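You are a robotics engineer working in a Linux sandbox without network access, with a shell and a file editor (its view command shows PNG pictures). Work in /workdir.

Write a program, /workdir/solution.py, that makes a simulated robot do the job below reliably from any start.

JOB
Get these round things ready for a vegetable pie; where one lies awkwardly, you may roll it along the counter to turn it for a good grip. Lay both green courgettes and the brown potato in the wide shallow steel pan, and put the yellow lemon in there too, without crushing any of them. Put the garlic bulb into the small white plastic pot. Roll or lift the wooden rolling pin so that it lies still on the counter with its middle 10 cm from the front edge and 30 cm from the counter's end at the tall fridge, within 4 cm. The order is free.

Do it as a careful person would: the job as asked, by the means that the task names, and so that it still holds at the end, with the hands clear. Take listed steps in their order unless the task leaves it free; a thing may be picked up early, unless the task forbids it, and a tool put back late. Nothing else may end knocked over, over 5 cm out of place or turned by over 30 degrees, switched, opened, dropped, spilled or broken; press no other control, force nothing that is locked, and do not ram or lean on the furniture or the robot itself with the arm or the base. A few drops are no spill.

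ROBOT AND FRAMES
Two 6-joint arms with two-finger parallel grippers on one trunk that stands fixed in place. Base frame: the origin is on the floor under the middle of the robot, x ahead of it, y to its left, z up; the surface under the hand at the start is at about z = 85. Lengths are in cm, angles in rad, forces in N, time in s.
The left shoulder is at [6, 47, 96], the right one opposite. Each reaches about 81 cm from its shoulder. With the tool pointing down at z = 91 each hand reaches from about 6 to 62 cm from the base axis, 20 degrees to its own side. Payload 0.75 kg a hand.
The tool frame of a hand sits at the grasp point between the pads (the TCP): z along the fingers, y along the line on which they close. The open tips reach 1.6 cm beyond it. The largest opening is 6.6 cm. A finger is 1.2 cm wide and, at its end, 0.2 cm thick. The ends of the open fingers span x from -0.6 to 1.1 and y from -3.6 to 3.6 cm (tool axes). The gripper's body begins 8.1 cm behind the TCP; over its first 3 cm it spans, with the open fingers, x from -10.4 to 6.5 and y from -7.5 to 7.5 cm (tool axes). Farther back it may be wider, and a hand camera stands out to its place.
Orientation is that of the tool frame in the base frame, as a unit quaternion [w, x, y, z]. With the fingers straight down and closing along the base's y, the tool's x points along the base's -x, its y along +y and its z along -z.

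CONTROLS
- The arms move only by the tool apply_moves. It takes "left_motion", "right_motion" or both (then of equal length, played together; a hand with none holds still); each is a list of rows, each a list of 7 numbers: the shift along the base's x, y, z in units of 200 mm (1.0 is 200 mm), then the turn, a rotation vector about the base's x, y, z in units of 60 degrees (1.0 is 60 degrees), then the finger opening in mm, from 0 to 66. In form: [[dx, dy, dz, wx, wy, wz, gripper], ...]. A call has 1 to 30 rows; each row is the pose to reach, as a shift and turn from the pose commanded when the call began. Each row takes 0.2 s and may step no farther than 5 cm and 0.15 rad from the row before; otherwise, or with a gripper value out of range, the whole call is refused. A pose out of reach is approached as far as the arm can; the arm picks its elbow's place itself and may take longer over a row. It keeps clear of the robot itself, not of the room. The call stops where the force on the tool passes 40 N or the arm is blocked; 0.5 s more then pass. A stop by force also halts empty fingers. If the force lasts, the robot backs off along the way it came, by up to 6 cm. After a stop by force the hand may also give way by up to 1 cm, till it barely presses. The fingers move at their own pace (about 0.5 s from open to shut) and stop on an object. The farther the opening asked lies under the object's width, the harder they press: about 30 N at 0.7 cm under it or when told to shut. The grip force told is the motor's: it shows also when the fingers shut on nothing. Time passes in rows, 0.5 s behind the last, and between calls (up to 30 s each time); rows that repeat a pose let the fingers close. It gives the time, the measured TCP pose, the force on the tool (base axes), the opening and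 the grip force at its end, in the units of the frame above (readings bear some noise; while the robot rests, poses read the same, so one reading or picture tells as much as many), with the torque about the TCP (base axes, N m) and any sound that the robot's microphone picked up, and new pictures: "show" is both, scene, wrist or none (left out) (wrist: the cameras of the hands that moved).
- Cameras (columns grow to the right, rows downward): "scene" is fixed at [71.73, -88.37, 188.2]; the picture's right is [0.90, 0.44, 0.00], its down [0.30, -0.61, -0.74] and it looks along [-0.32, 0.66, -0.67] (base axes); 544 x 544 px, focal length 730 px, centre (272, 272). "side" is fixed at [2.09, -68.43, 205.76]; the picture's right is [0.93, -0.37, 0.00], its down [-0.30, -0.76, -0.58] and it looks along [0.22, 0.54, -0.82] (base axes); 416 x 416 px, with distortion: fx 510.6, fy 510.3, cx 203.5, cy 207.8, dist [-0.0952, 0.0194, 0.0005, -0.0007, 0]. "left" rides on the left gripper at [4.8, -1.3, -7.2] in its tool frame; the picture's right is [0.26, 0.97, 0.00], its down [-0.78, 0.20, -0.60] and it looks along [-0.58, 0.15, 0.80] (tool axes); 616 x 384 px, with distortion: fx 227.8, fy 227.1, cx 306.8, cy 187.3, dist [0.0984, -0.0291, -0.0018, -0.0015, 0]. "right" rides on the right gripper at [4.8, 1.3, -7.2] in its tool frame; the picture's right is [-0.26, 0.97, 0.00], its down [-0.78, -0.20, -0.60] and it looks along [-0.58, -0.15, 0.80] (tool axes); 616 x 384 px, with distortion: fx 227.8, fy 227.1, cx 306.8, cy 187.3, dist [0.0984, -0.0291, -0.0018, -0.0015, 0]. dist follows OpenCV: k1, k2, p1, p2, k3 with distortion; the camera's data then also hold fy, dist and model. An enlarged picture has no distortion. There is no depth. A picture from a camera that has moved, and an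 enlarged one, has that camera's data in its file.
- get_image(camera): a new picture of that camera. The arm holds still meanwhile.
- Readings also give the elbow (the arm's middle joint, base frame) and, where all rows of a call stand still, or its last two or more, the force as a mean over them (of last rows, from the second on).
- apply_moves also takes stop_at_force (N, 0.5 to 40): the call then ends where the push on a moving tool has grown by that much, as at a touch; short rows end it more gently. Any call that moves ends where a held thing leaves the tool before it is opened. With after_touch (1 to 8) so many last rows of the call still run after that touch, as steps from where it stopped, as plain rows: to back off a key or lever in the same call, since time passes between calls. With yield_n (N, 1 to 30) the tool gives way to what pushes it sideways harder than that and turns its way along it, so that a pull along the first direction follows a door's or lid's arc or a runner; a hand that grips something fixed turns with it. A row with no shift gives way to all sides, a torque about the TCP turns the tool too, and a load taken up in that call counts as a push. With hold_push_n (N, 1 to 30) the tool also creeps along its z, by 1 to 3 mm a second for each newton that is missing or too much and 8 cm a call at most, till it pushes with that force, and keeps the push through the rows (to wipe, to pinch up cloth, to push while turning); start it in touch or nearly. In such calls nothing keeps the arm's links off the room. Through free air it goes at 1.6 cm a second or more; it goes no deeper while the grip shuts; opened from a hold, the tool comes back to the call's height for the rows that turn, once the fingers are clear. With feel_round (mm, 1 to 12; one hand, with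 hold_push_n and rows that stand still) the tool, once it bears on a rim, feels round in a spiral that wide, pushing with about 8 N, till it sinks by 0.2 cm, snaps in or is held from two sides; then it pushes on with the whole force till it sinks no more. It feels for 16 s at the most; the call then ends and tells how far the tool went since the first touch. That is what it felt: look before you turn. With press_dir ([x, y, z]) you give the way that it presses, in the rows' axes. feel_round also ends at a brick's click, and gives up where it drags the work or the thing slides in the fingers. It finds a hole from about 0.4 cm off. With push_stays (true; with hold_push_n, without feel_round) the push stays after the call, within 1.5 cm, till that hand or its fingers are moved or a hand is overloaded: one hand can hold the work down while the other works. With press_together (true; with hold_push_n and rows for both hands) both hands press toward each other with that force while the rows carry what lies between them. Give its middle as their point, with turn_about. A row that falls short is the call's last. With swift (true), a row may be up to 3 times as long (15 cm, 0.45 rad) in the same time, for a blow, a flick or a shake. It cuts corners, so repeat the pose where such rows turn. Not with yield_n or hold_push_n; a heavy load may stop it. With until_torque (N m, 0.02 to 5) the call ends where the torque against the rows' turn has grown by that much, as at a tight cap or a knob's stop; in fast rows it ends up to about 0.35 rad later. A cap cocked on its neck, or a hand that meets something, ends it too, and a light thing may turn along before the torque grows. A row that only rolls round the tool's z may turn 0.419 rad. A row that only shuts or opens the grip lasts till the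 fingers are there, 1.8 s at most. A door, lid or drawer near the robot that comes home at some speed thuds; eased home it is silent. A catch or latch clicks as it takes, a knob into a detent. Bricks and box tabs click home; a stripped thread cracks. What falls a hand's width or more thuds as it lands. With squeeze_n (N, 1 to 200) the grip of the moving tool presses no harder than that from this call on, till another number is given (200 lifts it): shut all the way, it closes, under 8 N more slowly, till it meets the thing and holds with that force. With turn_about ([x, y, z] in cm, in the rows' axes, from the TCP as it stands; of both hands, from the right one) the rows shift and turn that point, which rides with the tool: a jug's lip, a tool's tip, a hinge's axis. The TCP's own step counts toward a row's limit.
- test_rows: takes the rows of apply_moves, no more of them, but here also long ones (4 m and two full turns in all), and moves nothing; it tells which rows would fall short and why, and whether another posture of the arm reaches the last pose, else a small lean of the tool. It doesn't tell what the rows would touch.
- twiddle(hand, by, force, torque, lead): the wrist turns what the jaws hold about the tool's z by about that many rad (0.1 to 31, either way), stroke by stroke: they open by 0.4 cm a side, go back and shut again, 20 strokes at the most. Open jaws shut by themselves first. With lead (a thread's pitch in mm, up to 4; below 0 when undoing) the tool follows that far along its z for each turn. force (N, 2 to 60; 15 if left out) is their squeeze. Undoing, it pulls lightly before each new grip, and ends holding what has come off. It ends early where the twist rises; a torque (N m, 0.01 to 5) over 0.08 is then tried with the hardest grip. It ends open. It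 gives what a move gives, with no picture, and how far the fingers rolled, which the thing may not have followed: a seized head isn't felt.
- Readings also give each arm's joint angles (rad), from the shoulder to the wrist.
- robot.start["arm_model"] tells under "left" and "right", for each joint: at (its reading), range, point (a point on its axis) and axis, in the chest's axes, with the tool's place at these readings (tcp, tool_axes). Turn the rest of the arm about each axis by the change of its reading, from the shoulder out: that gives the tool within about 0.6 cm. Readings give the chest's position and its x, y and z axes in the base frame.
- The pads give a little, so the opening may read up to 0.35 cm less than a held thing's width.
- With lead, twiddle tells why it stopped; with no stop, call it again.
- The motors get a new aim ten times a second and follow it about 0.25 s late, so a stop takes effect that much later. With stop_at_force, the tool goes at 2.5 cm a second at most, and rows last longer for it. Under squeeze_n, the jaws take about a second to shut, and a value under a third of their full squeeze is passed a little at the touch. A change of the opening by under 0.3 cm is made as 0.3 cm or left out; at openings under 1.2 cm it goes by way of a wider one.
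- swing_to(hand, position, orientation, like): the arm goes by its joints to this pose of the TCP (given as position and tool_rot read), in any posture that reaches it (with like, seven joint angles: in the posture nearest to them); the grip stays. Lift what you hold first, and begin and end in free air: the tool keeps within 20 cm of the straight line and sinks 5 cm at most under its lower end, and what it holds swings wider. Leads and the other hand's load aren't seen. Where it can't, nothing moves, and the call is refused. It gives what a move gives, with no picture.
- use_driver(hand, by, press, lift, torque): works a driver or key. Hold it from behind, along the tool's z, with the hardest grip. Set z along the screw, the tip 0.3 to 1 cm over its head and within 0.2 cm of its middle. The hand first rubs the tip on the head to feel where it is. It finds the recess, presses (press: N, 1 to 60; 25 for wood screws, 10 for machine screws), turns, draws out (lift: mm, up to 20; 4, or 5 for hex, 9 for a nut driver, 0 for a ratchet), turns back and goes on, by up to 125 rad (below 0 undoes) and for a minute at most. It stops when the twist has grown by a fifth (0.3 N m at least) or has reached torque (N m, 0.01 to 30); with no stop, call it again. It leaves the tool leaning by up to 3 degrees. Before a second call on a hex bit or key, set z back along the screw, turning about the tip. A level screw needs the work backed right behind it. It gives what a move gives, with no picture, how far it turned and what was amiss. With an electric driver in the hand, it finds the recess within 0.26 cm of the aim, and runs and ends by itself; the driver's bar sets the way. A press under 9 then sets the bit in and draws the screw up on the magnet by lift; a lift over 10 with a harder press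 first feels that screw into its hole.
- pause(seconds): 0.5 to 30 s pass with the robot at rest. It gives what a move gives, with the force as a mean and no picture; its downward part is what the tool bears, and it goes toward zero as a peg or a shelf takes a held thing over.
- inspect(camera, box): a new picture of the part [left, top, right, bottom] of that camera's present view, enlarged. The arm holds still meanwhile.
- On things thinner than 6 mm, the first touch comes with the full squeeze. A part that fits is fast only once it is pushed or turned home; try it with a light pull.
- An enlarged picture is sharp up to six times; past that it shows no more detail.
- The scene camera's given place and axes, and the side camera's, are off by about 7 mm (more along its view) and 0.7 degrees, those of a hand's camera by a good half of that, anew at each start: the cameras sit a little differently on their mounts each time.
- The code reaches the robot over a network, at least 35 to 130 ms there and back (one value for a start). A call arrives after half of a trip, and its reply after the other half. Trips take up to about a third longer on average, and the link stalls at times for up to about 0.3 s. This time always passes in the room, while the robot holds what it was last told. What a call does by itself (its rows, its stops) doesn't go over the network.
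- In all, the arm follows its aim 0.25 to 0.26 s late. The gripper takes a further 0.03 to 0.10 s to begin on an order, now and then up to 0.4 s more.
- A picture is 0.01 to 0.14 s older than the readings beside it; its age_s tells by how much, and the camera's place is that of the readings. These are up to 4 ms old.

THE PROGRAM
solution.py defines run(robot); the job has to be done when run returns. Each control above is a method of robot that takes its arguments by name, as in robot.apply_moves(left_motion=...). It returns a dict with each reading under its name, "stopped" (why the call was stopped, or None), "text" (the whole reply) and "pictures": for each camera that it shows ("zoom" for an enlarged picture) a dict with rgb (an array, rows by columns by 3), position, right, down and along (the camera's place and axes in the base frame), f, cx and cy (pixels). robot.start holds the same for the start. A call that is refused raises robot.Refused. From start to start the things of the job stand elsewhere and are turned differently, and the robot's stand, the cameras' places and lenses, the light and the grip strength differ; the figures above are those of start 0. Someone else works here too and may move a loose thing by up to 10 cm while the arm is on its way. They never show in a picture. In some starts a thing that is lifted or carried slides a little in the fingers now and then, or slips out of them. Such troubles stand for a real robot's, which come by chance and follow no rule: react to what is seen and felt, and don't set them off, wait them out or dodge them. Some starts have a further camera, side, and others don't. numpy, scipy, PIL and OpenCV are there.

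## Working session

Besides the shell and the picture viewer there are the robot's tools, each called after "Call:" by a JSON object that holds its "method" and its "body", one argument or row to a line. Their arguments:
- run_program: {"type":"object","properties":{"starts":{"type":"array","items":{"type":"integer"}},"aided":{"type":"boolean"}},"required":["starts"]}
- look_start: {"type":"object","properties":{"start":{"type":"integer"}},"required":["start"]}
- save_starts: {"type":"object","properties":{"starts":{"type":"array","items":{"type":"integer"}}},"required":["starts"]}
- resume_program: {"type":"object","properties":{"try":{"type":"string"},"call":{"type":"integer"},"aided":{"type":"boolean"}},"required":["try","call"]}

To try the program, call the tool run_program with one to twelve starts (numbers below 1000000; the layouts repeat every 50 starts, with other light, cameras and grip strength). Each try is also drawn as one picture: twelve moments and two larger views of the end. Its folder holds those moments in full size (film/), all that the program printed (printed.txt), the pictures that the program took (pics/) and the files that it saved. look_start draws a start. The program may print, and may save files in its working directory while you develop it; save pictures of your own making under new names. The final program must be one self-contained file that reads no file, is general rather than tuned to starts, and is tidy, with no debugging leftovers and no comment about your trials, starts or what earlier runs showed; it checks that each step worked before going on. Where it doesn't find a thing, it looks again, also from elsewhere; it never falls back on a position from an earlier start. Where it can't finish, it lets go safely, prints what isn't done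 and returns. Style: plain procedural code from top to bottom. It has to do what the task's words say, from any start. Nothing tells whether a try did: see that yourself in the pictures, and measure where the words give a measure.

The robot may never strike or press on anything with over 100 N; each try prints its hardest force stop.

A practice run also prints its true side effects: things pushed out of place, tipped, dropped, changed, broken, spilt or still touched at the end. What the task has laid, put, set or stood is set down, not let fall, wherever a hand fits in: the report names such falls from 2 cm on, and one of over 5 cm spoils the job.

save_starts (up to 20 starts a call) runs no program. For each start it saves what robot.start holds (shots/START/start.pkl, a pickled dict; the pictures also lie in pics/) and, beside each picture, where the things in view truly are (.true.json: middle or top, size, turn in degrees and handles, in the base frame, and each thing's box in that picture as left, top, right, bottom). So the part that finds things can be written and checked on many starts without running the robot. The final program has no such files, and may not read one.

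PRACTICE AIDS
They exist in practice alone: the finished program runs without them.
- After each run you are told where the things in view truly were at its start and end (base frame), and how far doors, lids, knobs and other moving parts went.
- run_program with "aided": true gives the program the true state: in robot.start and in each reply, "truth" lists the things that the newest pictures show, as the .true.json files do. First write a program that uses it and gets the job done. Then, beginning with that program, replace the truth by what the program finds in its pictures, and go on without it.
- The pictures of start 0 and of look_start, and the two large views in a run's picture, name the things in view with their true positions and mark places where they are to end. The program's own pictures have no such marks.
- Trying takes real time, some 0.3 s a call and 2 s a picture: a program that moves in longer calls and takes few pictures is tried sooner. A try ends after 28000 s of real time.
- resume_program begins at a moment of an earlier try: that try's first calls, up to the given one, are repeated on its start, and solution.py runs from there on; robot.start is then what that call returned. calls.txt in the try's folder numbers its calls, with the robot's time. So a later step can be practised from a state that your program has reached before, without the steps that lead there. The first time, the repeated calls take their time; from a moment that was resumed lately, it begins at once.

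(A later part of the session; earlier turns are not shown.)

```bash
cd /workdir; cat dev/p_4_move.py
```

```text
# ---------------------------------------------------------------- moving the arms

def hand_pose(job, hand):
    return np.r_[job.reading[hand + "_position"], (tool_rotation(job.reading, hand) * DOWN.inv()).as_euler("ZXY")]


def wrist_of(hand, pose):
    """From the shoulder to the wrist."""
    return pose[:3] + pose_rotation(pose).apply([0, 0, -WRIST]) - SHOULDERS[hand]


def within(hand, pose, reach):
    """The pose, drawn in level toward the shoulder till the wrist is no farther from it than reach."""
    wrist = wrist_of(hand, pose)
    excess = np.linalg.norm(wrist[:2]) - np.sqrt(max(reach ** 2 - wrist[2] ** 2, 0))
    return np.r_[pose[:2] - unit(wrist[:2]) * max(excess, 0), pose[2:]]


def reachable(hand, pose):
    """The pose, drawn in toward the shoulder till the arm can take it."""
    for reach in np.arange(ARM - 0.2, 45, -0.1):
        nearer = within(hand, pose, reach)
        if stretch(hand, nearer[:3], pose_rotation(nearer).apply(UP))[1] < WRIST_BEND:
            break
    return nearer


def lifted(hand, pose, rise):
    """The pose straight above, or on an arc about the shoulder where the arm is nearly straight."""
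    reach = max(np.linalg.norm(wrist_of(hand, pose)), EASY_REACH - 0.5) + 0.08 * rise
    return within(hand, pose + [0, 0, rise, 0, 0, 0], min(reach, ARM - 0.7))


def backed_off(hand, pose, rise):
    """The pose drawn back along the fingers."""
    back = np.r_[pose[:3] + pose_rotation(pose).apply([0, 0, -rise / np.cos(pose[5])]), pose[3:]]
    return within(hand, back, max(np.linalg.norm(wrist_of(hand, pose)), EASY_REACH))


def arm_angles(hand, pose):
    """The upper arm's rise and the elbow's bend."""
    wrist = wrist_of(hand, pose)
    bend = 2 * np.arccos(min(np.linalg.norm(wrist) / ARM, 1))
    return np.arcsin(unit(wrist)[2]) + bend / 2, bend


def wrist_at(bearing, rise, bend):
    """From the shoulder to the wrist, at these angles of the arm."""
    slope = np.asarray(rise - bend / 2)[..., None]
    return ARM * np.cos(bend / 2)[..., None] * (np.cos(slope) * heading(bearing) + np.sin(slope) * UP)


def arch(hand, pose):
    """Two poses by which to get out to a pose at which the arm is nearly straight, or else none.

    Going straight out or in there, the friction of shoulder and elbow adds up to a reading that stops the arm;
    over this arch the two joints turn against each other."""
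    wrist = wrist_of(hand, pose)
    if np.linalg.norm(wrist) < EASY_REACH + 0.3:
        return []
    foot = within(hand, pose, EASY_REACH)
    top = wrist_at(np.arctan2(wrist[1], wrist[0]), arm_angles(hand, foot)[0] + 0.025, arm_angles(hand, pose)[1] - 0.05)
    top = np.r_[pose[:3] + top - wrist, pose[3:]]
    return [foot, top] if apart(reachable(hand, top), top) < 5 else []


def swing(hand, start, end, step):
    """Poses a row apart, after start up to end, that turn each joint one way only and start and stop softly."""
    joints = []
    for pose in (start, end):
        bearing = azimuth(hand, wrist_of(hand, pose) + SHOULDERS[hand])
        joints.append(np.r_[bearing, arm_angles(hand, pose), wrap(pose[3] - bearing), pose[4:]])
    for count in range(2, 200):
        speeds = np.minimum(np.minimum(np.arange(1, count + 1), np.arange(count, 0, -1)), 3)
        rows = joints[0] + (joints[1] - joints[0]) * np.r_[0, np.cumsum(speeds)][:, None] / speeds.sum()
        poses = np.c_[SHOULDERS[hand] + wrist_at(*rows.T[:3]), rows[:, 0] + rows[:, 3], rows[:, 4:]]
        turns = pose_rotation(poses)
        poses[:, :3] += turns.apply([0, 0, WRIST])
        if (np.linalg.norm(np.diff(poses[:, :3], axis=0), axis=1).max() < step
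                and (turns[1:] * turns[:-1].inv()).magnitude().max() < min(0.05 * step, 0.14)):
            break
    return poses[1:]


def play(job, hand, waypoints, step, show="none"):
    """Commands a hand through the waypoints. False if it was stopped or did not get there."""
    poses, waypoints = [job.aim[hand]], [reachable(hand, pose) for pose in waypoints]
    for start, end in zip(poses + waypoints, waypoints):
        for pose in swing(hand, start, end, step):
            last, pose = poses[-1], reachable(hand, pose)
            count = int(np.linalg.norm(pose[:3] - last[:3]) / 4.8) + 1
            poses += [np.r_[place, pose[3:]] for place in np.linspace(last[:3], pose[:3], count + 1)[1:]]
    poses = np.array(poses[1:])
    for first in range(0, len(poses), 22):
        part, aim = poses[first:first + 22], job.aim[hand]
        turns = (pose_rotation(part) * pose_rotation(aim).inv()).as_rotvec()
        rows = np.c_[(part[:, :3] - aim[:3]) / 20, turns / np.radians(60), np.full(len(part), 10 * job.opening[hand])]
        try:
            job.reading = job.robot.apply_moves(**{hand + "_motion": rows.tolist()},
                                                show=show if first + 22 >= len(poses) else "none")
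        except job.robot.Refused:
            return False
        if job.reading["stopped"] or "out of reach" in job.reading["text"]:
            job.aim[hand] = hand_pose(job, hand)
            return False
        job.aim[hand] = part[-1]
    return True


def travel(job, hand, pose, step=4.0, show="none"):
    """Moves a hand through free air to a pose, with further tries if it is stopped."""
    for slower in (1, 0.6, 0.4):
        if play(job, hand, arch(hand, job.aim[hand])[::-1] + arch(hand, pose) + [pose], slower * step, show):
            return True
        if job.opening[hand] == 0 and job.reading[hand + "_opening"] < 2:
            break
    return False


def creep(job, hand, pose, step=1.0, show="none"):
    """Moves a hand a short way to a pose, making up for how far it now lies off its command."""
    miss = pose - hand_pose(job, hand)
    return play(job, hand, [job.aim[hand] + np.r_[miss[:3], wrap(miss[3:])]], step, show)


def come_down(job, hand, pose, raised):
    """Comes down to a pose in short steps, till it is there or bears on something. Gives the height that is left.

    raised(hand, pose, rise) is the way down."""
    stops = pushes = 0
    for _ in range(10):
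        left = hand_pose(job, hand)[2] - pose[2]
        rise = max([0] + [rise for rise in (7, 4.5, 2.7, 1.2) if rise < left - 0.5])
        stops += not creep(job, hand, raised(hand, pose, rise))
        pushes += rise == 0
        left = hand_pose(job, hand)[2] - pose[2]
        bears = job.reading[hand + "_contact_force"][2] > TOUCH and left > rise + 0.3
        if left < 0.4 * max(pushes, 1) or stops > 1 or bears:
            break
    return left


def rise_to(job, hand, height, show="none"):
    """Takes a hand up to a height, unless it is there already."""
    for _ in range(3):
        aim = job.aim[hand]
        if aim[2] > height - 0.5 or play(job, hand, [lifted(hand, aim, height - aim[2])], 1.5, show):
            return True
    return False


def set_fingers(job, hand, opening, **options):
    job.opening[hand] = float(np.clip(opening, 0, WIDEST))
    rows = [[0] * 6 + [10 * job.opening[hand]]] * 3
    job.reading = job.robot.apply_moves(**{hand + "_motion": rows}, show="none", **options)


def park(job, hand):
    """Takes an empty hand up and back, out of the way of the other hand and the scene camera. True once it is."""
    side = np.sign(SHOULDERS[hand][1])
    rest = np.array([7, 26 * side, 112, -side * np.pi / 2, 0, 0])
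    for _ in range(3):
        if np.linalg.norm(hand_pose(job, hand)[:3] - rest[:3]) < 5:
            return True
        if rise_to(job, hand, CLEAR):
            job.opening[hand] = WIDEST
            travel(job, hand, rest)
        job.aim[hand] = hand_pose(job, hand)
    return False
```

```bash
cd /workdir; cat dev/p_6_act.py
```

```text
# ---------------------------------------------------------------- taking and setting down

def is_holding(job, hand, kind):
    return job.opening[hand] == 0 and job.reading[hand + "_opening"] > 2 * KINDS[kind]["radius"] - 1.5


def pitch_of(pose):
    return np.abs(PITCHES - pose[5]).argmin()


def pose_on(kind, spot, like, opening, offset=None):
    """The pose that holds a thing at the spot, with the tilt of a planned pose."""
    angles = like[3:] + [0 if kind == "garlic" else wrap(spot[3] - like[3], np.pi), 0, 0]
    return holding_poses(kind, spot[None], angles[None], opening, offset)[0][0]


def roomy_opening(pose, width, others):
    """The widest opening of the fingers round a thing at which they stay clear of the others."""
    for opening in np.linspace(WIDEST, min(width + 1, WIDEST), 4):
        if crowding(pose[:3] + pose_rotation(pose).apply(hand_points(opening))[None], 0, others)[0] < 0.5:
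            break
    return opening


def doubt(job, name):
    """Has the next survey look for a thing afresh, and prefer other spots to its present one."""
    job.not_at[name].append(job.things[name])
    job.lost.add(name)


def is_in_place(job, name, hand, expected):
    """Whether a hand's camera shows a thing about where it was expected.

    Glare can hide it from there, so a spot that was doubted once and then found again is left to the grip."""
    if look_closely(job, name, hand):
        near = apart(job.things[name], expected) < 3.5 + 2 * job.failures[name, hand]
        job.not_at[name] += [] if near else 2 * [expected]
        return near
    if any(apart(expected, spot) < 2.5 for spot in job.not_at[name]):
        return True
    doubt(job, name)
    return False


def take(job, name, hand, grasp):
    """Comes down on a thing, checking on the way where it is, and grips it. True if it is held."""
    kind, others, expected = KIND_OF[name], others_than(name, job.things), job.things[name]
    if not (travel(job, hand, backed_off(hand, grasp, 12.5), show="wrist") and is_in_place(job, name, hand, expected)):
        return False
    if kind != "garlic" and abs(wrap(job.things[name][3] - expected[3], np.pi)) > 0.2:
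        planned = picks(kind, expected, hand, others)[0][pitch_of(grasp)]
        costs, poses = picks(kind, np.r_[expected[:3], job.things[name][3]], hand, others)
        cost, grasp = costs[pitch_of(grasp)], poses[pitch_of(grasp)]
        if cost > planned + 2 + 2 * job.failures[name, hand] or not travel(job, hand, backed_off(hand, grasp, 12.5)):
            return False
    job.opening[hand] = roomy_opening(grasp, 2 * KINDS[kind]["radius"], others)
    grasp = pose_on(kind, job.things[name], grasp, job.opening[hand])
    if not creep(job, hand, backed_off(hand, grasp, 4.5), 2, "wrist"):
        return False
    if kind in LONG and has_moved(job, name, expected, 2.5 + 2 * job.failures[name, hand]):
        return False
    if not is_in_place(job, name, hand, job.things[name]):
        return False
    if come_down(job, hand, pose_on(kind, job.things[name], grasp, job.opening[hand]), backed_off) > 1:
        return False
    opening = job.opening[hand]
    set_fingers(job, hand, 0, squeeze_n=KINDS[kind]["squeeze"])
    if is_holding(job, hand, kind):
        return True
    set_fingers(job, hand, opening)
    doubt(job, name)
    return False


def carrying_height(job, name, hand, end, offset):
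    """The least of a few heights at which the hand and what it holds pass over all else on the way to end."""
    start = hand_pose(job, hand)
    for height in (TOP + 8, TOP + 11, CLEAR, CLEAR + 2):
        poses = swing(hand, lifted(hand, start, height - start[2]), lifted(hand, end, height - end[2]), 2)
        axes = pose_rotation(poses).as_matrix()
        middles, radii = beads(KIND_OF[name], np.c_[poses[:, :3] + axes @ offset, poses[:, 3]])
        fingers = poses[:, None, :3] + hand_points(6) @ axes.transpose(0, 2, 1)
        points, radii = np.hstack([middles, fingers]), np.r_[radii, np.zeros(fingers.shape[1])]
        if all((clearance(kind, spot, points) - radii).min() > 4 for kind, spot in others_than(name, job.things)):
            break
    return height


def carry(job, name, hand, end, offset, raised=lifted):
    """Lifts the held thing and brings it over a pose. False if it is lost or droops, or the arm is stopped."""
    kind, height = KIND_OF[name], carrying_height(job, name, hand, end, offset)
    goal = height + 1
    for _ in range(3):
        if not (rise_to(job, hand, goal) and is_holding(job, hand, kind)):
            return False
        sag = height - 1.5 - hand_pose(job, hand)[2]
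        goal = job.aim[hand][2] + sag
    if droop(job, kind, hand) or not travel(job, hand, raised(hand, end, height - end[2]), 2.5):
        return False
    return is_holding(job, hand, kind) and not droop(job, kind, hand)


def withdraw(job, hand):
    """Takes the opened fingers straight up from a thing."""
    pose = hand_pose(job, hand)
    for rise in (1.2, 2.8):
        creep(job, hand, lifted(hand, pose, rise))
    rise_to(job, hand, pose[2] + 8, "wrist")


def let_go(job, name, hand, spot):
    """Lets go of a thing at a spot, and looks where it has come to lie."""
    width = job.reading[hand + "_opening"]
    set_fingers(job, hand, roomy_opening(hand_pose(job, hand), width, others_than(name, job.things)))
    withdraw(job, hand)
    job.things[name] = spot.copy()
    if not look_closely(job, name, hand):
        job.lost.add(name)


def set_down(job, name, hand, release, spot, offset):
    """Brings the held thing to a spot and lets go there. True if that went as planned."""
    release = pose_on(KIND_OF[name], spot, release, job.reading[hand + "_opening"] + 1, offset)
    if not carry(job, name, hand, release, offset):
        return False
    if has_moved(job, "pan", job.things["pan"], 2.5):
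        job.lost.add("pan")
        return False
    if come_down(job, hand, release, lifted) > 2:
        job.blocked.append(spot)
        job.lost.add("pan")
        return False
    if not is_holding(job, hand, KIND_OF[name]):
        return False
    let_go(job, name, hand, spot)
    return True


def put_in_pot(job, hand, release, offset):
    """Lowers the held garlic into the pot as far as the fingers go, and lets go. True if that went as planned."""
    for _ in range(3):
        expected = job.things["pot"]
        if not carry(job, "garlic", hand, release, offset, backed_off):
            return False
        if not (look_closely(job, "pot", hand) or has_moved(job, "pot", expected, 2.5)):
            return False
        if apart(job.things["pot"], expected) < 2.5:
            break
        costs, poses = pot_placings(job.things["pot"])[hand]
        if costs.min() >= NEVER:
            return False
        release = poses[0, 0]
    width = job.reading[hand + "_opening"]
    release = pose_in_pot(job.things["pot"], release[3:], width)
    if come_down(job, hand, release, lifted) > 1.2:
        return False
    for rise in (0.6, 1.2, 1.8, 2.4):
        set_fingers(job, hand, width + 0.7)
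        if job.reading[hand + "_opening"] > job.opening[hand] - 0.1:
            break
        # The fingers press on the pot's wall and would take the pot along.
        set_fingers(job, hand, 0)
        creep(job, hand, lifted(hand, release, rise))
    else:
        return False
    withdraw(job, hand)
    job.things["garlic"] = np.r_[job.things["pot"][:2], TOP + KINDS["garlic"]["height"], 0]
    score, beside_pot = best_fit(job, "garlic", hand_view(job, hand))
    if score > 0.8:
        job.things["garlic"] = beside_pot
    return is_done("garlic", job.things, job.corner)


def lay_back(job, name, hand, grasp):
    """Lays a drooping thing where it was taken: its low end first, then drawing the hand away from that end."""
    rise_to(job, hand, TOP + 22)
    angle = droop(job, KIND_OF[name], hand)
    low_end = np.sign(angle) * heading(grasp[3])
    over_end = np.r_[grasp[:3] + 11 * (1 - np.cos(angle)) * low_end, grasp[3:]]
    travel(job, hand, lifted(hand, over_end, 19), 2.5)
    come_down(job, hand, over_end, lifted)
    job.aim[hand] = top = hand_pose(job, hand)
    shares = [np.array([np.sin(turn), np.sin(turn), 1 - np.cos(turn)]) for turn in (0.4, 0.8, 1.2)]
    play(job, hand, [np.r_[top[:3] + share * (grasp - top)[:3], grasp[3:]] for share in shares], 1.5)
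    come_down(job, hand, grasp, lifted)
    let_go(job, name, hand, job.things[name])
    job.balance[name] = np.r_[1.5 * low_end, 0]


def set_aside(job, name, hand, grasp, offset):
    """Puts the held thing down on a free spot of the counter, or failing that right under the hand."""
    kind = KIND_OF[name]
    spots = np.vstack([job.things[name], counter_spots(kind, job.corner, job.things["pan"])])
    costs, poses = placings(kind, spots, others_than(name, job.things))[hand]
    costs = costs + repitching(kind)[pitch_of(grasp)] + 0.1 * np.linalg.norm(spots - spots[0], axis=1)[:, None]
    best, pitch = np.unravel_index(costs.argmin(), costs.shape)
    if set_down(job, name, hand, poses[best, pitch], spots[best], offset) or not is_holding(job, hand, kind):
        return
    if droop(job, kind, hand):
        lay_back(job, name, hand, grasp)
    else:
        pose = hand_pose(job, hand)
        come_down(job, hand, np.r_[pose[:2], grasp[2], pose[3:]], lifted)
        let_go(job, name, hand, np.r_[pose[:2], spots[0, 2], pose[3]])


def do_transfer(job, name, hand, grasp, release, spot, cost):
    """Takes a thing to a spot; where that fails with the thing in hand, it is set aside. True if it got there."""
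    job.fallen[name] -= 1
    if cost >= NEVER:
        doubt(job, name)
        return False
    job.things[name] = job.things[name] + job.balance.pop(name, 0)
    if not take(job, name, hand, grasp):
        return False
    job.not_at[name].clear()
    job.lost.discard(name)
    grasp = hand_pose(job, hand)
    offset = pose_rotation(grasp).inv().apply(job.things[name][:3] - grasp[:3]) * [1, 0, 1]
    if name == "garlic" and apart(spot, job.things["pot"]) < 1:
        placed = put_in_pot(job, hand, release, offset)
    else:
        placed = set_down(job, name, hand, release, spot, offset)
    if is_holding(job, hand, KIND_OF[name]):
        set_aside(job, name, hand, grasp, offset)
    job.fallen[name] = 0
    if job.opening[hand] == 0:
        job.lost.add(name)
        job.fallen[name] = 2
    return placed


# ---------------------------------------------------------------- the job

def workable(job):
    """The things that have been found, have a place to go to and have not been given up."""
    if "pan" not in job.things or job.corner is None:
        return []
    return [name for name in MOVABLE if name in job.things and (name != "garlic" or "pot" in job.things)
            and job.tries[name] < 9]


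def finished(job):
    """The workable things that are in place. What has slipped into its place gets two tries to be laid there."""
    return [name for name in workable(job)
            if is_done(name, job.things, job.corner) and (job.fallen[name] <= 0 or name == "garlic")]


def run(robot):
    job = SimpleNamespace(
        robot=robot, reading=robot.start,
        aim={}, opening=dict.fromkeys(HANDS, WIDEST),   # what each hand was last told
        mount={}, scene_error=None,                     # how the cameras sit
        things={}, lost=set(),                          # the spots, and the things to look for afresh
        not_at={name: [] for name in NAMES},            # spots that are in doubt
        fronts=[], ends=[], corner=None,                # the counter's edges
        blocked=[],                                     # spots at which a hand could not come down
        balance={},                                     # shifts of the next grasp toward an end that drooped
        fallen=Counter(),                               # tries left to lay again what has slipped
        searches=Counter(), tries=Counter(), failures=Counter())
    job.aim = {hand: hand_pose(job, hand) for hand in HANDS}
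    if not all([park(job, hand) for hand in HANDS[::-1]]):
        print("Nothing is done: an arm does not move.")
        return
    calibrate(job)
    survey(job)

    settled = False
    for _ in range(40):
        step = next_transfer(workable(job), finished(job), job.things, job.corner, job.failures, job.blocked)
        if step is None and settled:
            break
        settled = step is None
        if settled:
            job.reading = robot.pause(seconds=3)
        else:
            job.tries[step["name"]] += 1
            job.failures[step["name"], step["hand"]] += not do_transfer(job, **step)
            if not park(job, step["hand"]):
                print("The", step["hand"], "arm is stuck.")
                break
        survey(job)

    missing = [name for name in NAMES if name not in job.things] + ["counter's corner"] * (job.corner is None)
    undone = [name for name in MOVABLE if name in missing or "pan" in missing or job.corner is None
              or not is_done(name, job.things, job.corner)]
    if missing:
        print("Not found:", ", ".join(missing))
    print("Not in place: " + ", ".join(undone) if undone else "All is in place.")
```

```bash
cd /workdir; cat dev/p_5_look.py; cat dev/t_pinlift.py; cat dev/t_plan2.py; cat dev/t_log.py; cat dev/tail_log.py
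```

```text
# ---------------------------------------------------------------- looking

def zoom(job, middle, half):
    """An enlarged scene picture of what lies within half of a point."""
    scene = job.robot.start["pictures"]["scene"]
    size = np.array(scene["rgb"].shape[1::-1])
    reach = min(half * scene["f"] / ((middle - scene["position"]) @ scene["along"]), size.min() / 2 - 1)
    centre = np.clip(project(scene, middle), reach, size - reach)
    box = np.r_[centre - reach, centre + reach].astype(int).tolist()
    return job.robot.inspect(camera="scene", box=box)["pictures"]["zoom"]


def calibrate(job):
    """Finds how the cameras sit on their mounts, from where they show the fingertips."""
    eye, sightings = job.robot.start["pictures"]["scene"]["position"], []
    for hand in HANDS:
        side, readings, seen = np.sign(SHOULDERS[hand][1]), [job.robot.start], 0
        for x, y in ((44, 22), (36, 8), (34, 28), (50, 32)):
            place = np.array([x, side * y, CLEAR + 2])
            bearing = azimuth(hand, place)
            yaw = bearing + np.clip(wrap(np.arctan2(place[1] - eye[1], x - eye[0]) - bearing), -1.9, 1.9)
            if seen == 2 or not travel(job, hand, np.r_[place, yaw, 0, 0], show="wrist"):
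                continue
            readings.append(job.reading)
            first = zoom(job, place, 11)
            set_fingers(job, hand, 0)
            shut, second = job.reading, zoom(job, place, 11)
            set_fingers(job, hand, WIDEST)
            pixel = fingertip_pixel(hand, readings[-1], shut, first, second)
            if pixel is not None:
                sightings.append((second, fingertips(shut, hand), pixel))
                seen += 1
        job.mount[hand] = mount_error(readings, hand)
        park(job, hand)
    job.scene_error = scene_error(sightings)


def scene_view(job):
    return make_view(adjusted(job.robot.get_image(camera="scene")["pictures"]["scene"], *job.scene_error))


def hand_view(job, hand):
    """The view of a hand's camera in the last reply, or a new one."""
    picture = job.reading["pictures"].get(hand) or job.robot.get_image(camera=hand)["pictures"][hand]
    picture = adjusted(picture, tool_rotation(job.reading, hand).apply(job.mount[hand]))
    return make_view(picture, painted(picture, finger_shape(job.reading, hand, 7, 0.12)))


def views_from_above(job, hands):
    """Takes the hands over the counter in turn, and yields their views."""
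    for hand in hands:
        side = np.sign(SHOULDERS[hand][1])
        for x, y in ((24, 42), (44, 42), (44, 18), (24, 14)):
            place = np.array([x, side * y, TOP + 20])
            if travel(job, hand, np.r_[place, azimuth(hand, place) / 2, 0, -0.1], show="wrist"):
                yield hand_view(job, hand)
        park(job, hand)


def fits_of(job, name, view):
    """The (score, spot) fits of a thing on the free parts of the counter; if it was seen before, near there."""
    kind, last = KIND_OF[name], job.things.get(name)
    front, end = np.median(job.fronts or [(15, 0)], 0)[0], np.median(job.ends or [70])
    box = np.array([front + 0.5, front + 55, -65, end]) + (kind == "pan") * np.array([10, 0, 0, -12])
    if last is not None:
        box = np.clip(last[[0, 0, 1, 1]] + [-14, 14, -14, 14], box[[0, 0, 2, 2]], box[[1, 1, 3, 3]])
    known = others_than(name, job.things)
    fits = sightings(view, kind, box, dict(known).get("pan"), known, [] if last is None else [last])
    solids = [thing for thing in known if thing[0] not in VESSELS and kind not in VESSELS]
    return [(score, spot) for score, spot in fits if all(gap_between(kind, spot, *solid) > -2.2 for solid in solids)]


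def best_fit(job, name, view, doubted=()):
    """The score and the spot of a thing's best fit. Its last spot counts for more, doubted spots for less."""
    last = job.things.get(name)
    fits = [(score + 0.12 * (last is not None and apart(spot, last) < 2.5)
             - 0.15 * sum(apart(spot, other) < 2.5 for other in doubted), spot)
            for score, spot in fits_of(job, name, view)]
    return max(fits, key=lambda fit: fit[0], default=(0, None))


def agreement(spot, fits):
    """The score that another camera's fits of the pan give to a spot."""
    return max((score * np.exp(-(apart(spot, other) / 5) ** 2 - (wrap(spot[3] - other[3], np.pi) / 0.3) ** 2)
                for score, other in fits), default=0)


def locate_pan(job, view):
    """Finds the pan by the scene camera and the hands' cameras together, as each may see only part of it."""
    job.things.pop("pan", None)
    from_scene, from_hands = fits_of(job, "pan", view), []
    middle = from_scene[0][1] if from_scene and from_scene[0][0] > KINDS["pan"]["sure"] else np.array([55.0, 0])
    for hand in HANDS:
        bearing = azimuth(hand, middle)
        pose = np.r_[middle[:2] - 22 * heading(bearing)[:2], TOP + 23, bearing, 0, -0.5]
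        if travel(job, hand, within(hand, pose, 55), show="wrist"):
            from_hands.append(fits_of(job, "pan", hand_view(job, hand)))
        park(job, hand)
    proposed = [spot for fits in from_hands for _, spot in fits[:2]]
    from_scene += [fit_outline(view, "pan", colour_mask(view, "pan"), spot, None) for spot in proposed]
    fits = [(score + sum(agreement(spot, fits) for fits in from_hands), spot)
            for score, spot in from_scene + [(0.2, spot) for spot in proposed]]
    score, spot = max(fits, key=lambda fit: fit[0], default=(0, None))
    if score > 0.3 * (1 + len(from_hands)):
        job.things["pan"] = spot
        job.not_at["pan"] = [other for score, other in from_scene if score > 0.45 and apart(other, spot) > 3]


def search(job, name, score, spot):
    """Looks by the hands' cameras for a thing of which the scene camera has at best a doubtful fit."""
    for view in views_from_above(job, HANDS[::-1] if name == "lemon" else HANDS):
        score, spot = max((score, spot), best_fit(job, name, view, job.not_at[name]), key=lambda fit: fit[0])
        if score > 0.75:
            break
    for hand in HANDS:
        park(job, hand)
    if score > KINDS[KIND_OF[name]]["sure"] - 0.12:
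        job.things[name] = spot


def note_edges(job, view, end_too=True):
    """Measures the counter's edges once more. Its corner, whose yaw points into it, goes by all measures."""
    known = others_than(None, job.things)
    line = find_front(view, known) if known else None
    job.fronts += [] if line is None else [line]
    if job.fronts and end_too:
        front, yaw = np.median(job.fronts, 0)
        end = find_end(view, known, front, yaw)
        job.ends += [] if end is None else [end]
        if job.ends:
            job.corner = np.r_[front * heading(yaw) + np.median(job.ends) * heading(yaw + np.pi / 2) + TOP * UP, yaw]


def survey(job):
    """Brings the things' spots up to date, with the hands out of the way.

    What a hand's camera checks anyway, on taking it and setting it down, keeps its spot if it does not show well."""
    view = scene_view(job)
    for name in job.lost:
        job.things.pop(name, None)
    job.lost.clear()
    in_pot = "garlic" in job.things and is_done("garlic", job.things, job.corner)
    for name in NAMES:
        if name == "garlic" and in_pot and "pot" in job.things:
            job.things[name][:2] = job.things["pot"][:2]
            continue
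        (score, spot), last = best_fit(job, name, view, job.not_at[name]), job.things.get(name)
        sure = score > KINDS[KIND_OF[name]]["sure"]
        stayed = sure and last is not None and apart(spot, last) < 2.5
        if name == "pan" and not stayed:
            locate_pan(job, view)
        elif sure:
            job.things[name] = np.r_[spot[:3], last[3]] if stayed and name in ("potato", "lemon") else spot
        elif (last is None or name in ("rolling pin", "pot")) and job.searches[name] < 3:
            job.searches[name] += 1
            job.things.pop(name, None)
            search(job, name, score, spot)
        if name in ("pan", "lemon") and job.corner is None:
            # The edges tell what comes next from the floor and the fridge, which look much like it.
            note_edges(job, view, end_too=name == "lemon")
    note_edges(job, view)
    if job.corner is None:
        for view in views_from_above(job, ["left"]):
            note_edges(job, view)


def look_closely(job, name, hand):
    """Corrects a thing's spot by a hand's camera. False if it is not seen.

    That camera sees only one end of a long thing, so it cannot tell well how far along its length it lies."""
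    score, spot = best_fit(job, name, hand_view(job, hand))
    if score < KINDS[KIND_OF[name]]["sure"] - 0.1:
        return False
    if KIND_OF[name] in LONG:
        spot[:3] -= (spot - job.things[name])[:3] @ heading(spot[3]) * heading(spot[3])
    job.things[name] = spot
    return True


def droop(job, kind, hand):
    """The angle by which the forward end of a held courgette has swung down, by the hand's camera; 0 if hardly."""
    if kind != "courgette":
        return 0
    view, pose = hand_view(job, hand), hand_pose(job, hand)
    mask, spots, scores = colour_mask(view, kind), grid(np.arange(-4, 5, 2), [-0.3, 0.3], [-0.9, -0.3, 0.3], [0]), {}
    for angle in np.radians(np.arange(-90, 91, 5)):
        axes = Rotation.from_euler("ZXY", [pose[3], pose[4], angle]).as_matrix()
        points, normals, _ = outline(kind, spots, (view["position"] - pose[:3]) @ axes, 90)
        inner, outer = (project(view, pose[:3] + (points + side * normals) @ axes.T) for side in (-0.3, 0.3))
        seen = sample(view["free"], inner) * sample(view["free"], outer)
        contrast = (seen * (sample(mask, inner) - sample(mask, outer))).sum(1) / (seen.sum(1) + 6)
        scores[angle] = contrast.max() + 0.04 * (abs(angle) < 0.3)
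    angle = max(scores, key=scores.get)
    return angle if abs(angle) > 0.5 else 0


def has_moved(job, name, spot, leeway):
    """Whether the scene camera shows that a thing has left the spot; if so, it notes the new one."""
    score, seen = best_fit(job, name, scene_view(job), job.not_at[name])
    moved = score > KINDS[KIND_OF[name]]["sure"] and apart(seen, spot) > leeway
    if moved:
        job.things[name] = seen
    return moved
import sys; sys.path.insert(0,'/workdir/dev')
from common import *
import sol as S
from types import SimpleNamespace as NS
rows=[]
for f in sorted(glob.glob('/workdir/runs/0[12]*/log.pkl')):
    try: L=pickle.load(open(f,'rb'))
    except Exception: continue
    for i,r in enumerate(L):
        sq=r.get('args',{}).get('squeeze_n')
        if r.get('call')=='apply_moves' and sq:
            h='left' if 'left_motion' in r['args'] else 'right'
            if r[h+'_opening']<2.5: continue
            p=S.hand_pose(NS(reading=r),h); far=np.linalg.norm(S.wrist_of(h,p)); stops=0; j=i+1; rel=None
            while j<len(L):
                q=L[j]
                if q['call']=='apply_moves':
                    m=q['args'].get(h+'_motion')
                    if m is None or m[-1][-1]>1: break
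                    stops+=bool(q.get('stopped')); rel=S.hand_pose(NS(reading=q),h)
                j+=1
            if rel is not None: rows.append((sq,far,np.linalg.norm(S.wrist_of(h,rel)),stops,np.degrees(p[5]),f[14:-8],i))
R=np.array([r[:5] for r in rows])
for sq,name in ((30,'pin'),(18,'courgette'),(15,'round')):
    A=R[R[:,0]==sq]; m=np.maximum(A[:,1],A[:,2])
    print(name,[(f'{lo}-{hi}',int(((m>=lo)&(m<hi)).sum()),int((A[(m>=lo)&(m<hi),3]>0).sum())) for lo,hi in ((0,52),(52,54),(54,55),(55,56),(56,57),(57,58),(58,62))])
for r in rows:
    if r[0]==30 and r[3]: print([round(x,1) if not isinstance(x,str) else x for x in map(lambda v: v if isinstance(v,str) else float(v),r)])
"offline plan per layout; shows gaps to the pin of thing/fingers at pick and release"
from layouts import *
import time
def pin_gaps(st,th):
    n=st['name']; k=S.KIND_OF[n]
    if n=='rolling pin': return [99]*4
    out=[]
    for sp,po in ((th[n],st['grasp']),(st['spot'],st['release'])):
        P=po[:3]+S.pose_rotation(po).apply(S.hand_points(6.6))
        g=S.clearance('rolling pin',th['rolling pin'],P).min()
        t=99
        if S.pan_distance(th['pan'],sp)>0 and not (n=='garlic' and sp is st['spot']): t=S.gap_between(k,sp,'rolling pin',th['rolling pin'])
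        out+=[g,t]
    return out
def simulate(th,c,tag):
    out=[];t0=time.time()
    for k in range(14):
        done=[n for n in S.MOVABLE if S.is_done(n,th,c)]
        st=S.next_transfer(list(S.MOVABLE),done,th,c,S.Counter(),[])
        if st is None: break
        g=pin_gaps(st,th); th[st['name']]=st['spot'].copy()
        if st['name']=='garlic' and S.is_done('garlic',th,c): th['garlic'][2]=87.1
        if st['name']=='rolling pin': out.append('('+' '.join(f"{np.linalg.norm(S.wrist_of(st['hand'],p)):.0f}/{np.degrees(p[4]):.0f}/{np.degrees(p[5]):.0f}" for p in (st['grasp'],st['release']))+f" @{st['spot'][0]-c[0]:.0f},{st['spot'][1]:.0f},{np.degrees(st['spot'][3]):.0f})")
        out.append(f"{st['name'][:3]}{'' if S.is_done(st['name'],th,c) else '*'}:{st['hand'][0]}{st['cost']:.1f}"+''.join(f"[{w}{v:.1f}]" for w,v in zip(('f','t','F','T'),g) if v<(3,4.4)[w in 'tT']))
    print(tag,' '.join(out),'LOOP'*(k==13),flush=True)
if __name__=='__main__':
    for i in sys.argv[1:]: simulate(*layout(int(i)),i)
import sys; sys.path.insert(0,'/workdir/dev')
from common import *
import sol as S
from types import SimpleNamespace as NS
np.set_printoptions(precision=1,suppress=True,linewidth=200)
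L=pickle.load(open(f'runs/{sys.argv[1]}/log.pkl','rb'))
for a in sys.argv[2:]:
  lo,hi=map(int,a.split('-'))
  for i in range(lo,min(hi+1,len(L))):
    r=L[i]
    if r['call']!='apply_moves': print(i,r['call'],r['tag']); continue
    h='left' if 'left_motion' in r['args'] else 'right'; p=S.hand_pose(NS(reading=r),h); rows=np.array(r['args'][h+'_motion'])
    far=S.stretch(h,p[:3],S.pose_rotation(p).apply([0,0,1]))[0]
    e=(p-r['want'][1]) if r['want'] is not None else None
    print(i,r['tag'][:6],h[0],len(rows),'d',rows[-1,:3]*20,'at',p[:3],np.degrees(p[3:]).round(),f'far {far:.1f}','err',*( (e[:3],np.degrees(S.wrap(e[3:]))) if e is not None else ''),'F',np.round(r[h+'_contact_force']),'op',r[h+'_opening'],r[h+'_finger_force'],'STOP' if r['stopped'] else 'SHORT' if 'out of reach' in r['text'] else '',r.get('sound','') or '')


import pickle, time
class Spy:
    def __init__(s,r): s.want=None; s.r=r; s.log=[]; s.tag=''; s.start=r.start; s.Refused=r.Refused; s.T={}; s.keep('start',r.start,{})
    def keep(s,n,r,k):
        r=dict(r); r['tag']=s.tag; r['call']=n; r['args']=k; r['want']=getattr(s,'want',None)
        r['pictures']={c:dict(v,rgb=cv2.imencode('.jpg',v['rgb'],[cv2.IMWRITE_JPEG_QUALITY,98,cv2.IMWRITE_JPEG_SAMPLING_FACTOR,cv2.IMWRITE_JPEG_SAMPLING_FACTOR_444])[1]) for c,v in r.get('pictures',{}).items()}; s.log.append(r)
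    def __getattr__(s,n):
        def f(**k):
            try: r=getattr(s.r,n)(**k)
            except s.r.Refused as e: print('REFUSED',len(s.log),str(e)[:80]); raise
            s.keep(n,r,k)
            if r.get('stopped'): print('STOP',len(s.log)-1,r['stopped'][:30],end='; ')
            if 'out of reach' in r.get('text',''): print('SHORT',len(s.log)-1,end='; ')
            return r
        return f
def _wanting(f):
    def g(job,hand,pose,*a,**k):
        job.robot.want=(hand,np.array(pose,float)); r=f(job,hand,pose,*a,**k); job.robot.want=None; return r
    return g
creep,travel=_wanting(creep),_wanting(travel)
def _noting(f,say=None):
    def g(job,*a,**k):
        L=job.robot.log; n=len(L); before={m:v.copy() for m,v in job.things.items()}; r=f(job,*a,**k)
        args=[x for x in a if not isinstance(x,dict) and not callable(x)]
        L[-1].setdefault('notes',[]).append(dict(f=f.__name__,n=n,args=args,kw=k,result=r,before=before,things={m:v.copy() for m,v in job.things.items()},corner=job.corner,not_at={m:list(v) for m,v in job.not_at.items()},failures=dict(job.failures)))
        L[0]['cal']=(job.scene_error,job.mount)
        if say: print(say(args,k,r,len(L)-1),end='')
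        return r
    return g
best_fit,survey,take,put_in_pot,set_down,come_down,look_closely=map(_noting,(best_fit,survey,take,put_in_pot,set_down,come_down,look_closely))
locate_pan=_noting(locate_pan,lambda a,k,r,i:f"PAN@{i} ")
search=_noting(search,lambda a,k,r,i:f'SEARCH {a[0]}@{i} ')
set_aside=_noting(set_aside,lambda a,k,r,i:f'ASIDE@{i} ')
lay_back=_noting(lay_back,lambda a,k,r,i:f'BACK@{i} ')
droop=_noting(droop,lambda a,k,r,i:f'DROOP{np.degrees(r):.0f}@{i} '*bool(r))
has_moved=_noting(has_moved,lambda a,k,r,i:f'MOVED {a[0]}@{i} '*bool(r))
is_in_place=_noting(is_in_place,lambda a,k,r,i:f'OFF@{i} '*(not r))
do_transfer=_noting(do_transfer,lambda a,k,r,i:f"{k['name'][:3]}:{k['hand'][0]}"+(' ' if r else f' FAIL@{i} '))
_run=run
def run(robot):
    robot=Spy(robot)
    try: _run(robot)
    finally: pickle.dump(robot.log,open('log.pkl','wb'))
```

```bash
cd /workdir; export OMP_NUM_THREADS=1; python3 dev/t_log.py 032_start93 114-138 | cut -c1-220; python3 dev/t_log.py 032_start143 112-130 | cut -c1-220
```

```text
114 get_image 
115  l 4 d [ 0.5 -1.8 -1.6] at [ 34.8 -11.   90.8] [-103.   20.  -37.] far 53.0 err [-0.   0.  -0.1] [ 0.3  0.2 -0.4] F [-11.  20.   1.] op 6.59 0.1  
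116  l 2 d [ 0.3 -1.2 -1.3] at [ 35.  -12.3  89.4] [-104.   20.  -37.] far 53.9 err [-0.1 -0.  -0.1] [ 0.1  0.5 -0.4] F [-12.  23.  -0.] op 6.59 0.1  
117  l 2 d [ 0.3 -0.9 -1.1] at [ 35.4 -13.2  88.3] [-104.   20.  -37.] far 54.9 err [ 0.1  0.1 -0.1] [-0.1 -0.4  0. ] F [-13.  23.   1.] op 6.59 0.0  
118  l 3 d [0. 0. 0.] at [ 35.4 -13.2  88.3] [-104.   20.  -37.] far 54.9 err F [-5. 11.  4.] op 5.11 28.0  
119  l 11 d [-0.9  1.6 11.9] at [ 34.4 -12.   88.9] [-106.   14.  -31.] far 55.9 err F [ 2. -7.  1.] op 5.08 27.6 STOP 
120  l 11 d [-1.2  2.1 12.1] at [ 33.7 -10.6  90.5] [-107.    9.  -26.] far 56.9 err F [ 5. -9.  1.] op 5.08 27.1 STOP 
121  l 10 d [-1.2  2.2 10.5] at [32.8 -8.9 92. ] [-108.    4.  -22.] far 57.8 err F [  6. -11.   1.] op 5.08 27.2 STOP 
122  l 2 d [-0.2  0.3  2. ] at [32.4 -8.4 91.8] [-108.    3.  -20.] far 57.7 err F [ -4.   6. -10.] op 5.08 26.5  
123  l 14 d [ 3.6  2.4 -1. ] at [31.7 -7.1 92.9] [-108.   -1.  -17.] far 58.1 err [-4.5 -0.9 -0.1] [-17.8  -0.7  19.7] F [ 5. -8.  2.] op 5.08 27.1 STOP 
124  l 22 d [ 2.7  0.7 -0.1] at [30.7 -5.4 97. ] [-108.   -3.  -15.] far 58.6 err [-5.5  0.9  4. ] [-17.9  -3.2  21.7] F [-15.  26. -14.] op 5.08 27.2 STOP 
125  l 22 d [-1.2  2.   1.9] at [ 29.2  -2.6 103.8] [-107.   -5.  -14.] far 59.2 err [-7.   3.6 10.8] [-17.5  -4.8  23.3] F [-2.  4. -6.] op 5.08 27.0 STOP 
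126  l 11 d [ 0.  -0.  -8.5] at [29.1 -2.3 93.3] [-107.   -6.  -12.] far 55.5 err [-0.1  0.4 -2. ] [ 0.3 -1.5  1.7] F [ 16. -30.  -3.] op 5.08 27.2  
127  l 4 d [ 0.1 -0.4 -2.3] at [29.2 -2.5 91.1] [-107.   -5.  -14.] far 54.5 err [0.  0.1 0.1] [-0.  -0.1 -0.1] F [ 16. -27.  -5.] op 5.08 26.8  
128  l 2 d [-0.  -0.1 -1.6] at [29.2 -2.5 90. ] [-108.   -4.  -14.] far 53.9 err [0.  0.1 0.5] [-0.   0.6 -0.4] F [ 14. -23.  -3.] op 5.08 26.9  
129  l 2 d [ 0.  -0.1 -0.5] at [29.1 -2.5 90. ] [-108.   -4.  -14.] far 53.9 err [-0.1  0.1  0.6] [-0.1  0.4 -0.4] F [ -8.  12. -11.] op 5.08 27.3  
130  l 2 d [ 0.1 -0.1 -0.6] at [29.3 -2.9 90.7] [-108.   -4.  -14.] far 54.4 err [ 0.  -0.3  1.2] [-0.2  0.6 -0.7] F [-14.  24.  -6.] op 5.08 27.2  
131  l 2 d [-0.   0.3 -1.2] at [29.3 -2.8 89.9] [-108.   -4.  -14.] far 54.1 err [ 0.  -0.1  0.5] [-0.2  0.7 -0.4] F [ 2. -4.  4.] op 5.08 27.1  
132  l 2 d [-0.   0.1 -1.7] at [29.1 -2.6 88.6] [-108.   -5.  -14.] far 53.8 err [-0.1  0.   0.3] [-0.1 -0.  -0.3] F [-2.  2.  4.] op 5.08 27.3  
133  l 3 d [0. 0. 0.] at [28.9 -2.6 88.5] [-108.   -5.  -14.] far 53.7 err F [ 2. -2.  1.] op 6.59 0.0  
134  l 2 d [0.  0.  1.2] at [29.  -2.3 88.6] [-107.   -6.  -13.] far 53.9 err [ 0.1  0.4 -1.1] [ 0.2 -0.5  0.9] F [-8. 15. -4.] op 6.59 0.0  
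135  l 4 d [-0.1 -0.3  2.7] at [29.2 -2.7 90.3] [-107.   -6.  -13.] far 54.7 err [ 0.2 -0.1 -1. ] [ 0.4 -0.5  0.9] F [-4.  7. -8.] op 6.59 0.1  
136  l 6 d [-0.1  0.2  5.2] at [29.1 -2.7 94.9] [-107.   -6.  -13.] far 56.1 err F [-1.  2. -9.] op 6.59 0.0  
137  l 2 d [-0.2  0.4  1.5] at [28.8 -2.3 96.4] [-107.   -6.  -13.] far 56.2 err F [-1.  1. -9.] op 6.59 0.1  
138  l 13 d [-22.   28.6  14. ] at [  6.8  25.6 113.1] [-91.   1.  -0.] far 42.8 err [-0.2 -0.4  1.1] [-0.6  1.  -0.5] F [  1. -12.   8.] op 6.59 0.1  
112  l 4 d [ 0.6 -1.6 -1.4] at [ 34.9 -11.3  91. ] [-103.   20.  -37.] far 53.3 err [-0.   0.2  0.1] [0.3 0.3 0.1] F [-11.  20.   0.] op 6.56 0.0  
113  l 4 d [ 0.3 -1.5 -1.5] at [ 35.3 -12.9  89.4] [-103.   20.  -37.] far 54.6 err [ 0.1 -0.2 -0.1] [-0.2  0.1 -0.3] F [-13.  23.   0.] op 6.56 0.0  
114  l 2 d [ 0.1 -0.8 -1. ] at [ 35.2 -13.6  88.4] [-103.   20.  -37.] far 55.1 err [-0.1  0.1  0.1] [ 0.2 -0.1 -0.2] F [-13.  24.  -1.] op 6.56 0.0  
115  l 3 d [0. 0. 0.] at [ 35.2 -13.8  88.4] [-103.   20.  -37.] far 55.2 err F [-4.  8.  3.] op 5.08 33.1  
116  l 11 d [-1.   1.8 12. ] at [ 34.4 -12.3  89. ] [-105.   15.  -31.] far 56.0 err F [ 5. -9.  0.] op 5.08 32.6 STOP 
117  l 11 d [-1.2  2.1 12. ] at [ 33.6 -10.9  90.1] [-106.   10.  -26.] far 56.8 err F [-0.  1. -1.] op 5.06 32.5 STOP 
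118  l 10 d [-1.2  2.2 10.9] at [32.7 -9.2 91.6] [-106.    5.  -21.] far 57.6 err F [ 6. -9.  2.] op 5.04 32.1 STOP 
119  l 2 d [-0.2  0.4  2.4] at [32.4 -8.6 91.6] [-107.    4.  -19.] far 57.7 err F [ -4.   8. -12.] op 5.04 32.4  
120  l 15 d [ 3.4 -1.6 -1. ] at [31.6 -7.4 93.2] [-107.    0.  -16.] far 58.3 err [-4.3  2.9  0.2] [-31.8   0.4  20.6] F [  7. -12.   2.] op 5.04 32.0 STOP 
121  l 22 d [ 0.5 -0.9 -0.4] at [30.5 -5.2 98.7] [-107.   -1.  -14.] far 58.8 err [-5.4  5.1  5.7] [-31.7  -1.4  22.7] F [-16.  30. -15.] op 5.04 31.9 STOP 
122  l 22 d [-1.5  2.6  3.8] at [ 28.6  -1.7 106. ] [-106.   -3.  -13.] far 59.2 err [-7.3  8.6 13. ] [-31.5  -3.2  24.5] F [-14.  26. -18.] op 5.04 32.0 STOP 
123  l 13 d [  0.   -0.  -10.7] at [28.5 -1.5 93.4] [-106.   -5.  -11.] far 54.4 err [-0.1  0.2 -2. ] [ 0.2 -1.3  1.6] F [ 16. -29.  -2.] op 5.04 32.0  
124  l 2 d [ 0.1 -0.2 -0.5] at [28.6 -1.7 92.9] [-106.   -3.  -12.] far 53.9 err [ 0.  -0.   0.1] [0.1 0.1 0.1] F [ 14. -26.  -4.] op 5.04 31.9  
125  l 2 d [-0.   0.  -1.9] at [28.5 -1.4 91.2] [-106.   -3.  -12.] far 53.0 err [-0.1  0.3  0.1] [0.1 0.2 0. ] F [ 14. -24.  -4.] op 5.04 32.1  
126  l 2 d [ 0.1 -0.3 -1.6] at [28.7 -2.  91.1] [-107.   -2.  -14.] far 52.9 err [ 0.1 -0.3  1.5] [-0.5  1.1 -1.7] F [  6. -11.   0.] op 5.04 31.7  
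127  l 2 d [-0.1  0.3 -1.5] at [28.6 -1.6 90.3] [-107.   -2.  -13.] far 52.6 err [0.  0.1 0.8] [-0.1  0.9 -0.9] F [-4.  5. -0.] op 5.04 32.2  
128  l 2 d [-0.  -0.1 -0.8] at [28.5 -1.4 89.1] [-106.   -4.  -12.] far 52.8 err [-0.1  0.2 -0.4] [ 0.4 -0.5  0.7] F [-12.  23.  -6.] op 5.04 32.2  
129  l 2 d [ 0.1 -0.2 -0.8] at [28.7 -1.9 88.7] [-106.   -3.  -13.] far 52.9 err [ 0.1 -0.2  0.4] [0.  0.2 0. ] F [-4.  8. -1.] op 5.0 30.2  
130  l 3 d [0. 0. 0.] at [28.6 -1.9 88.7] [-106.   -3.  -13.] far 52.9 err F [ 1. -2. -0.] op 6.6 0.1  
```

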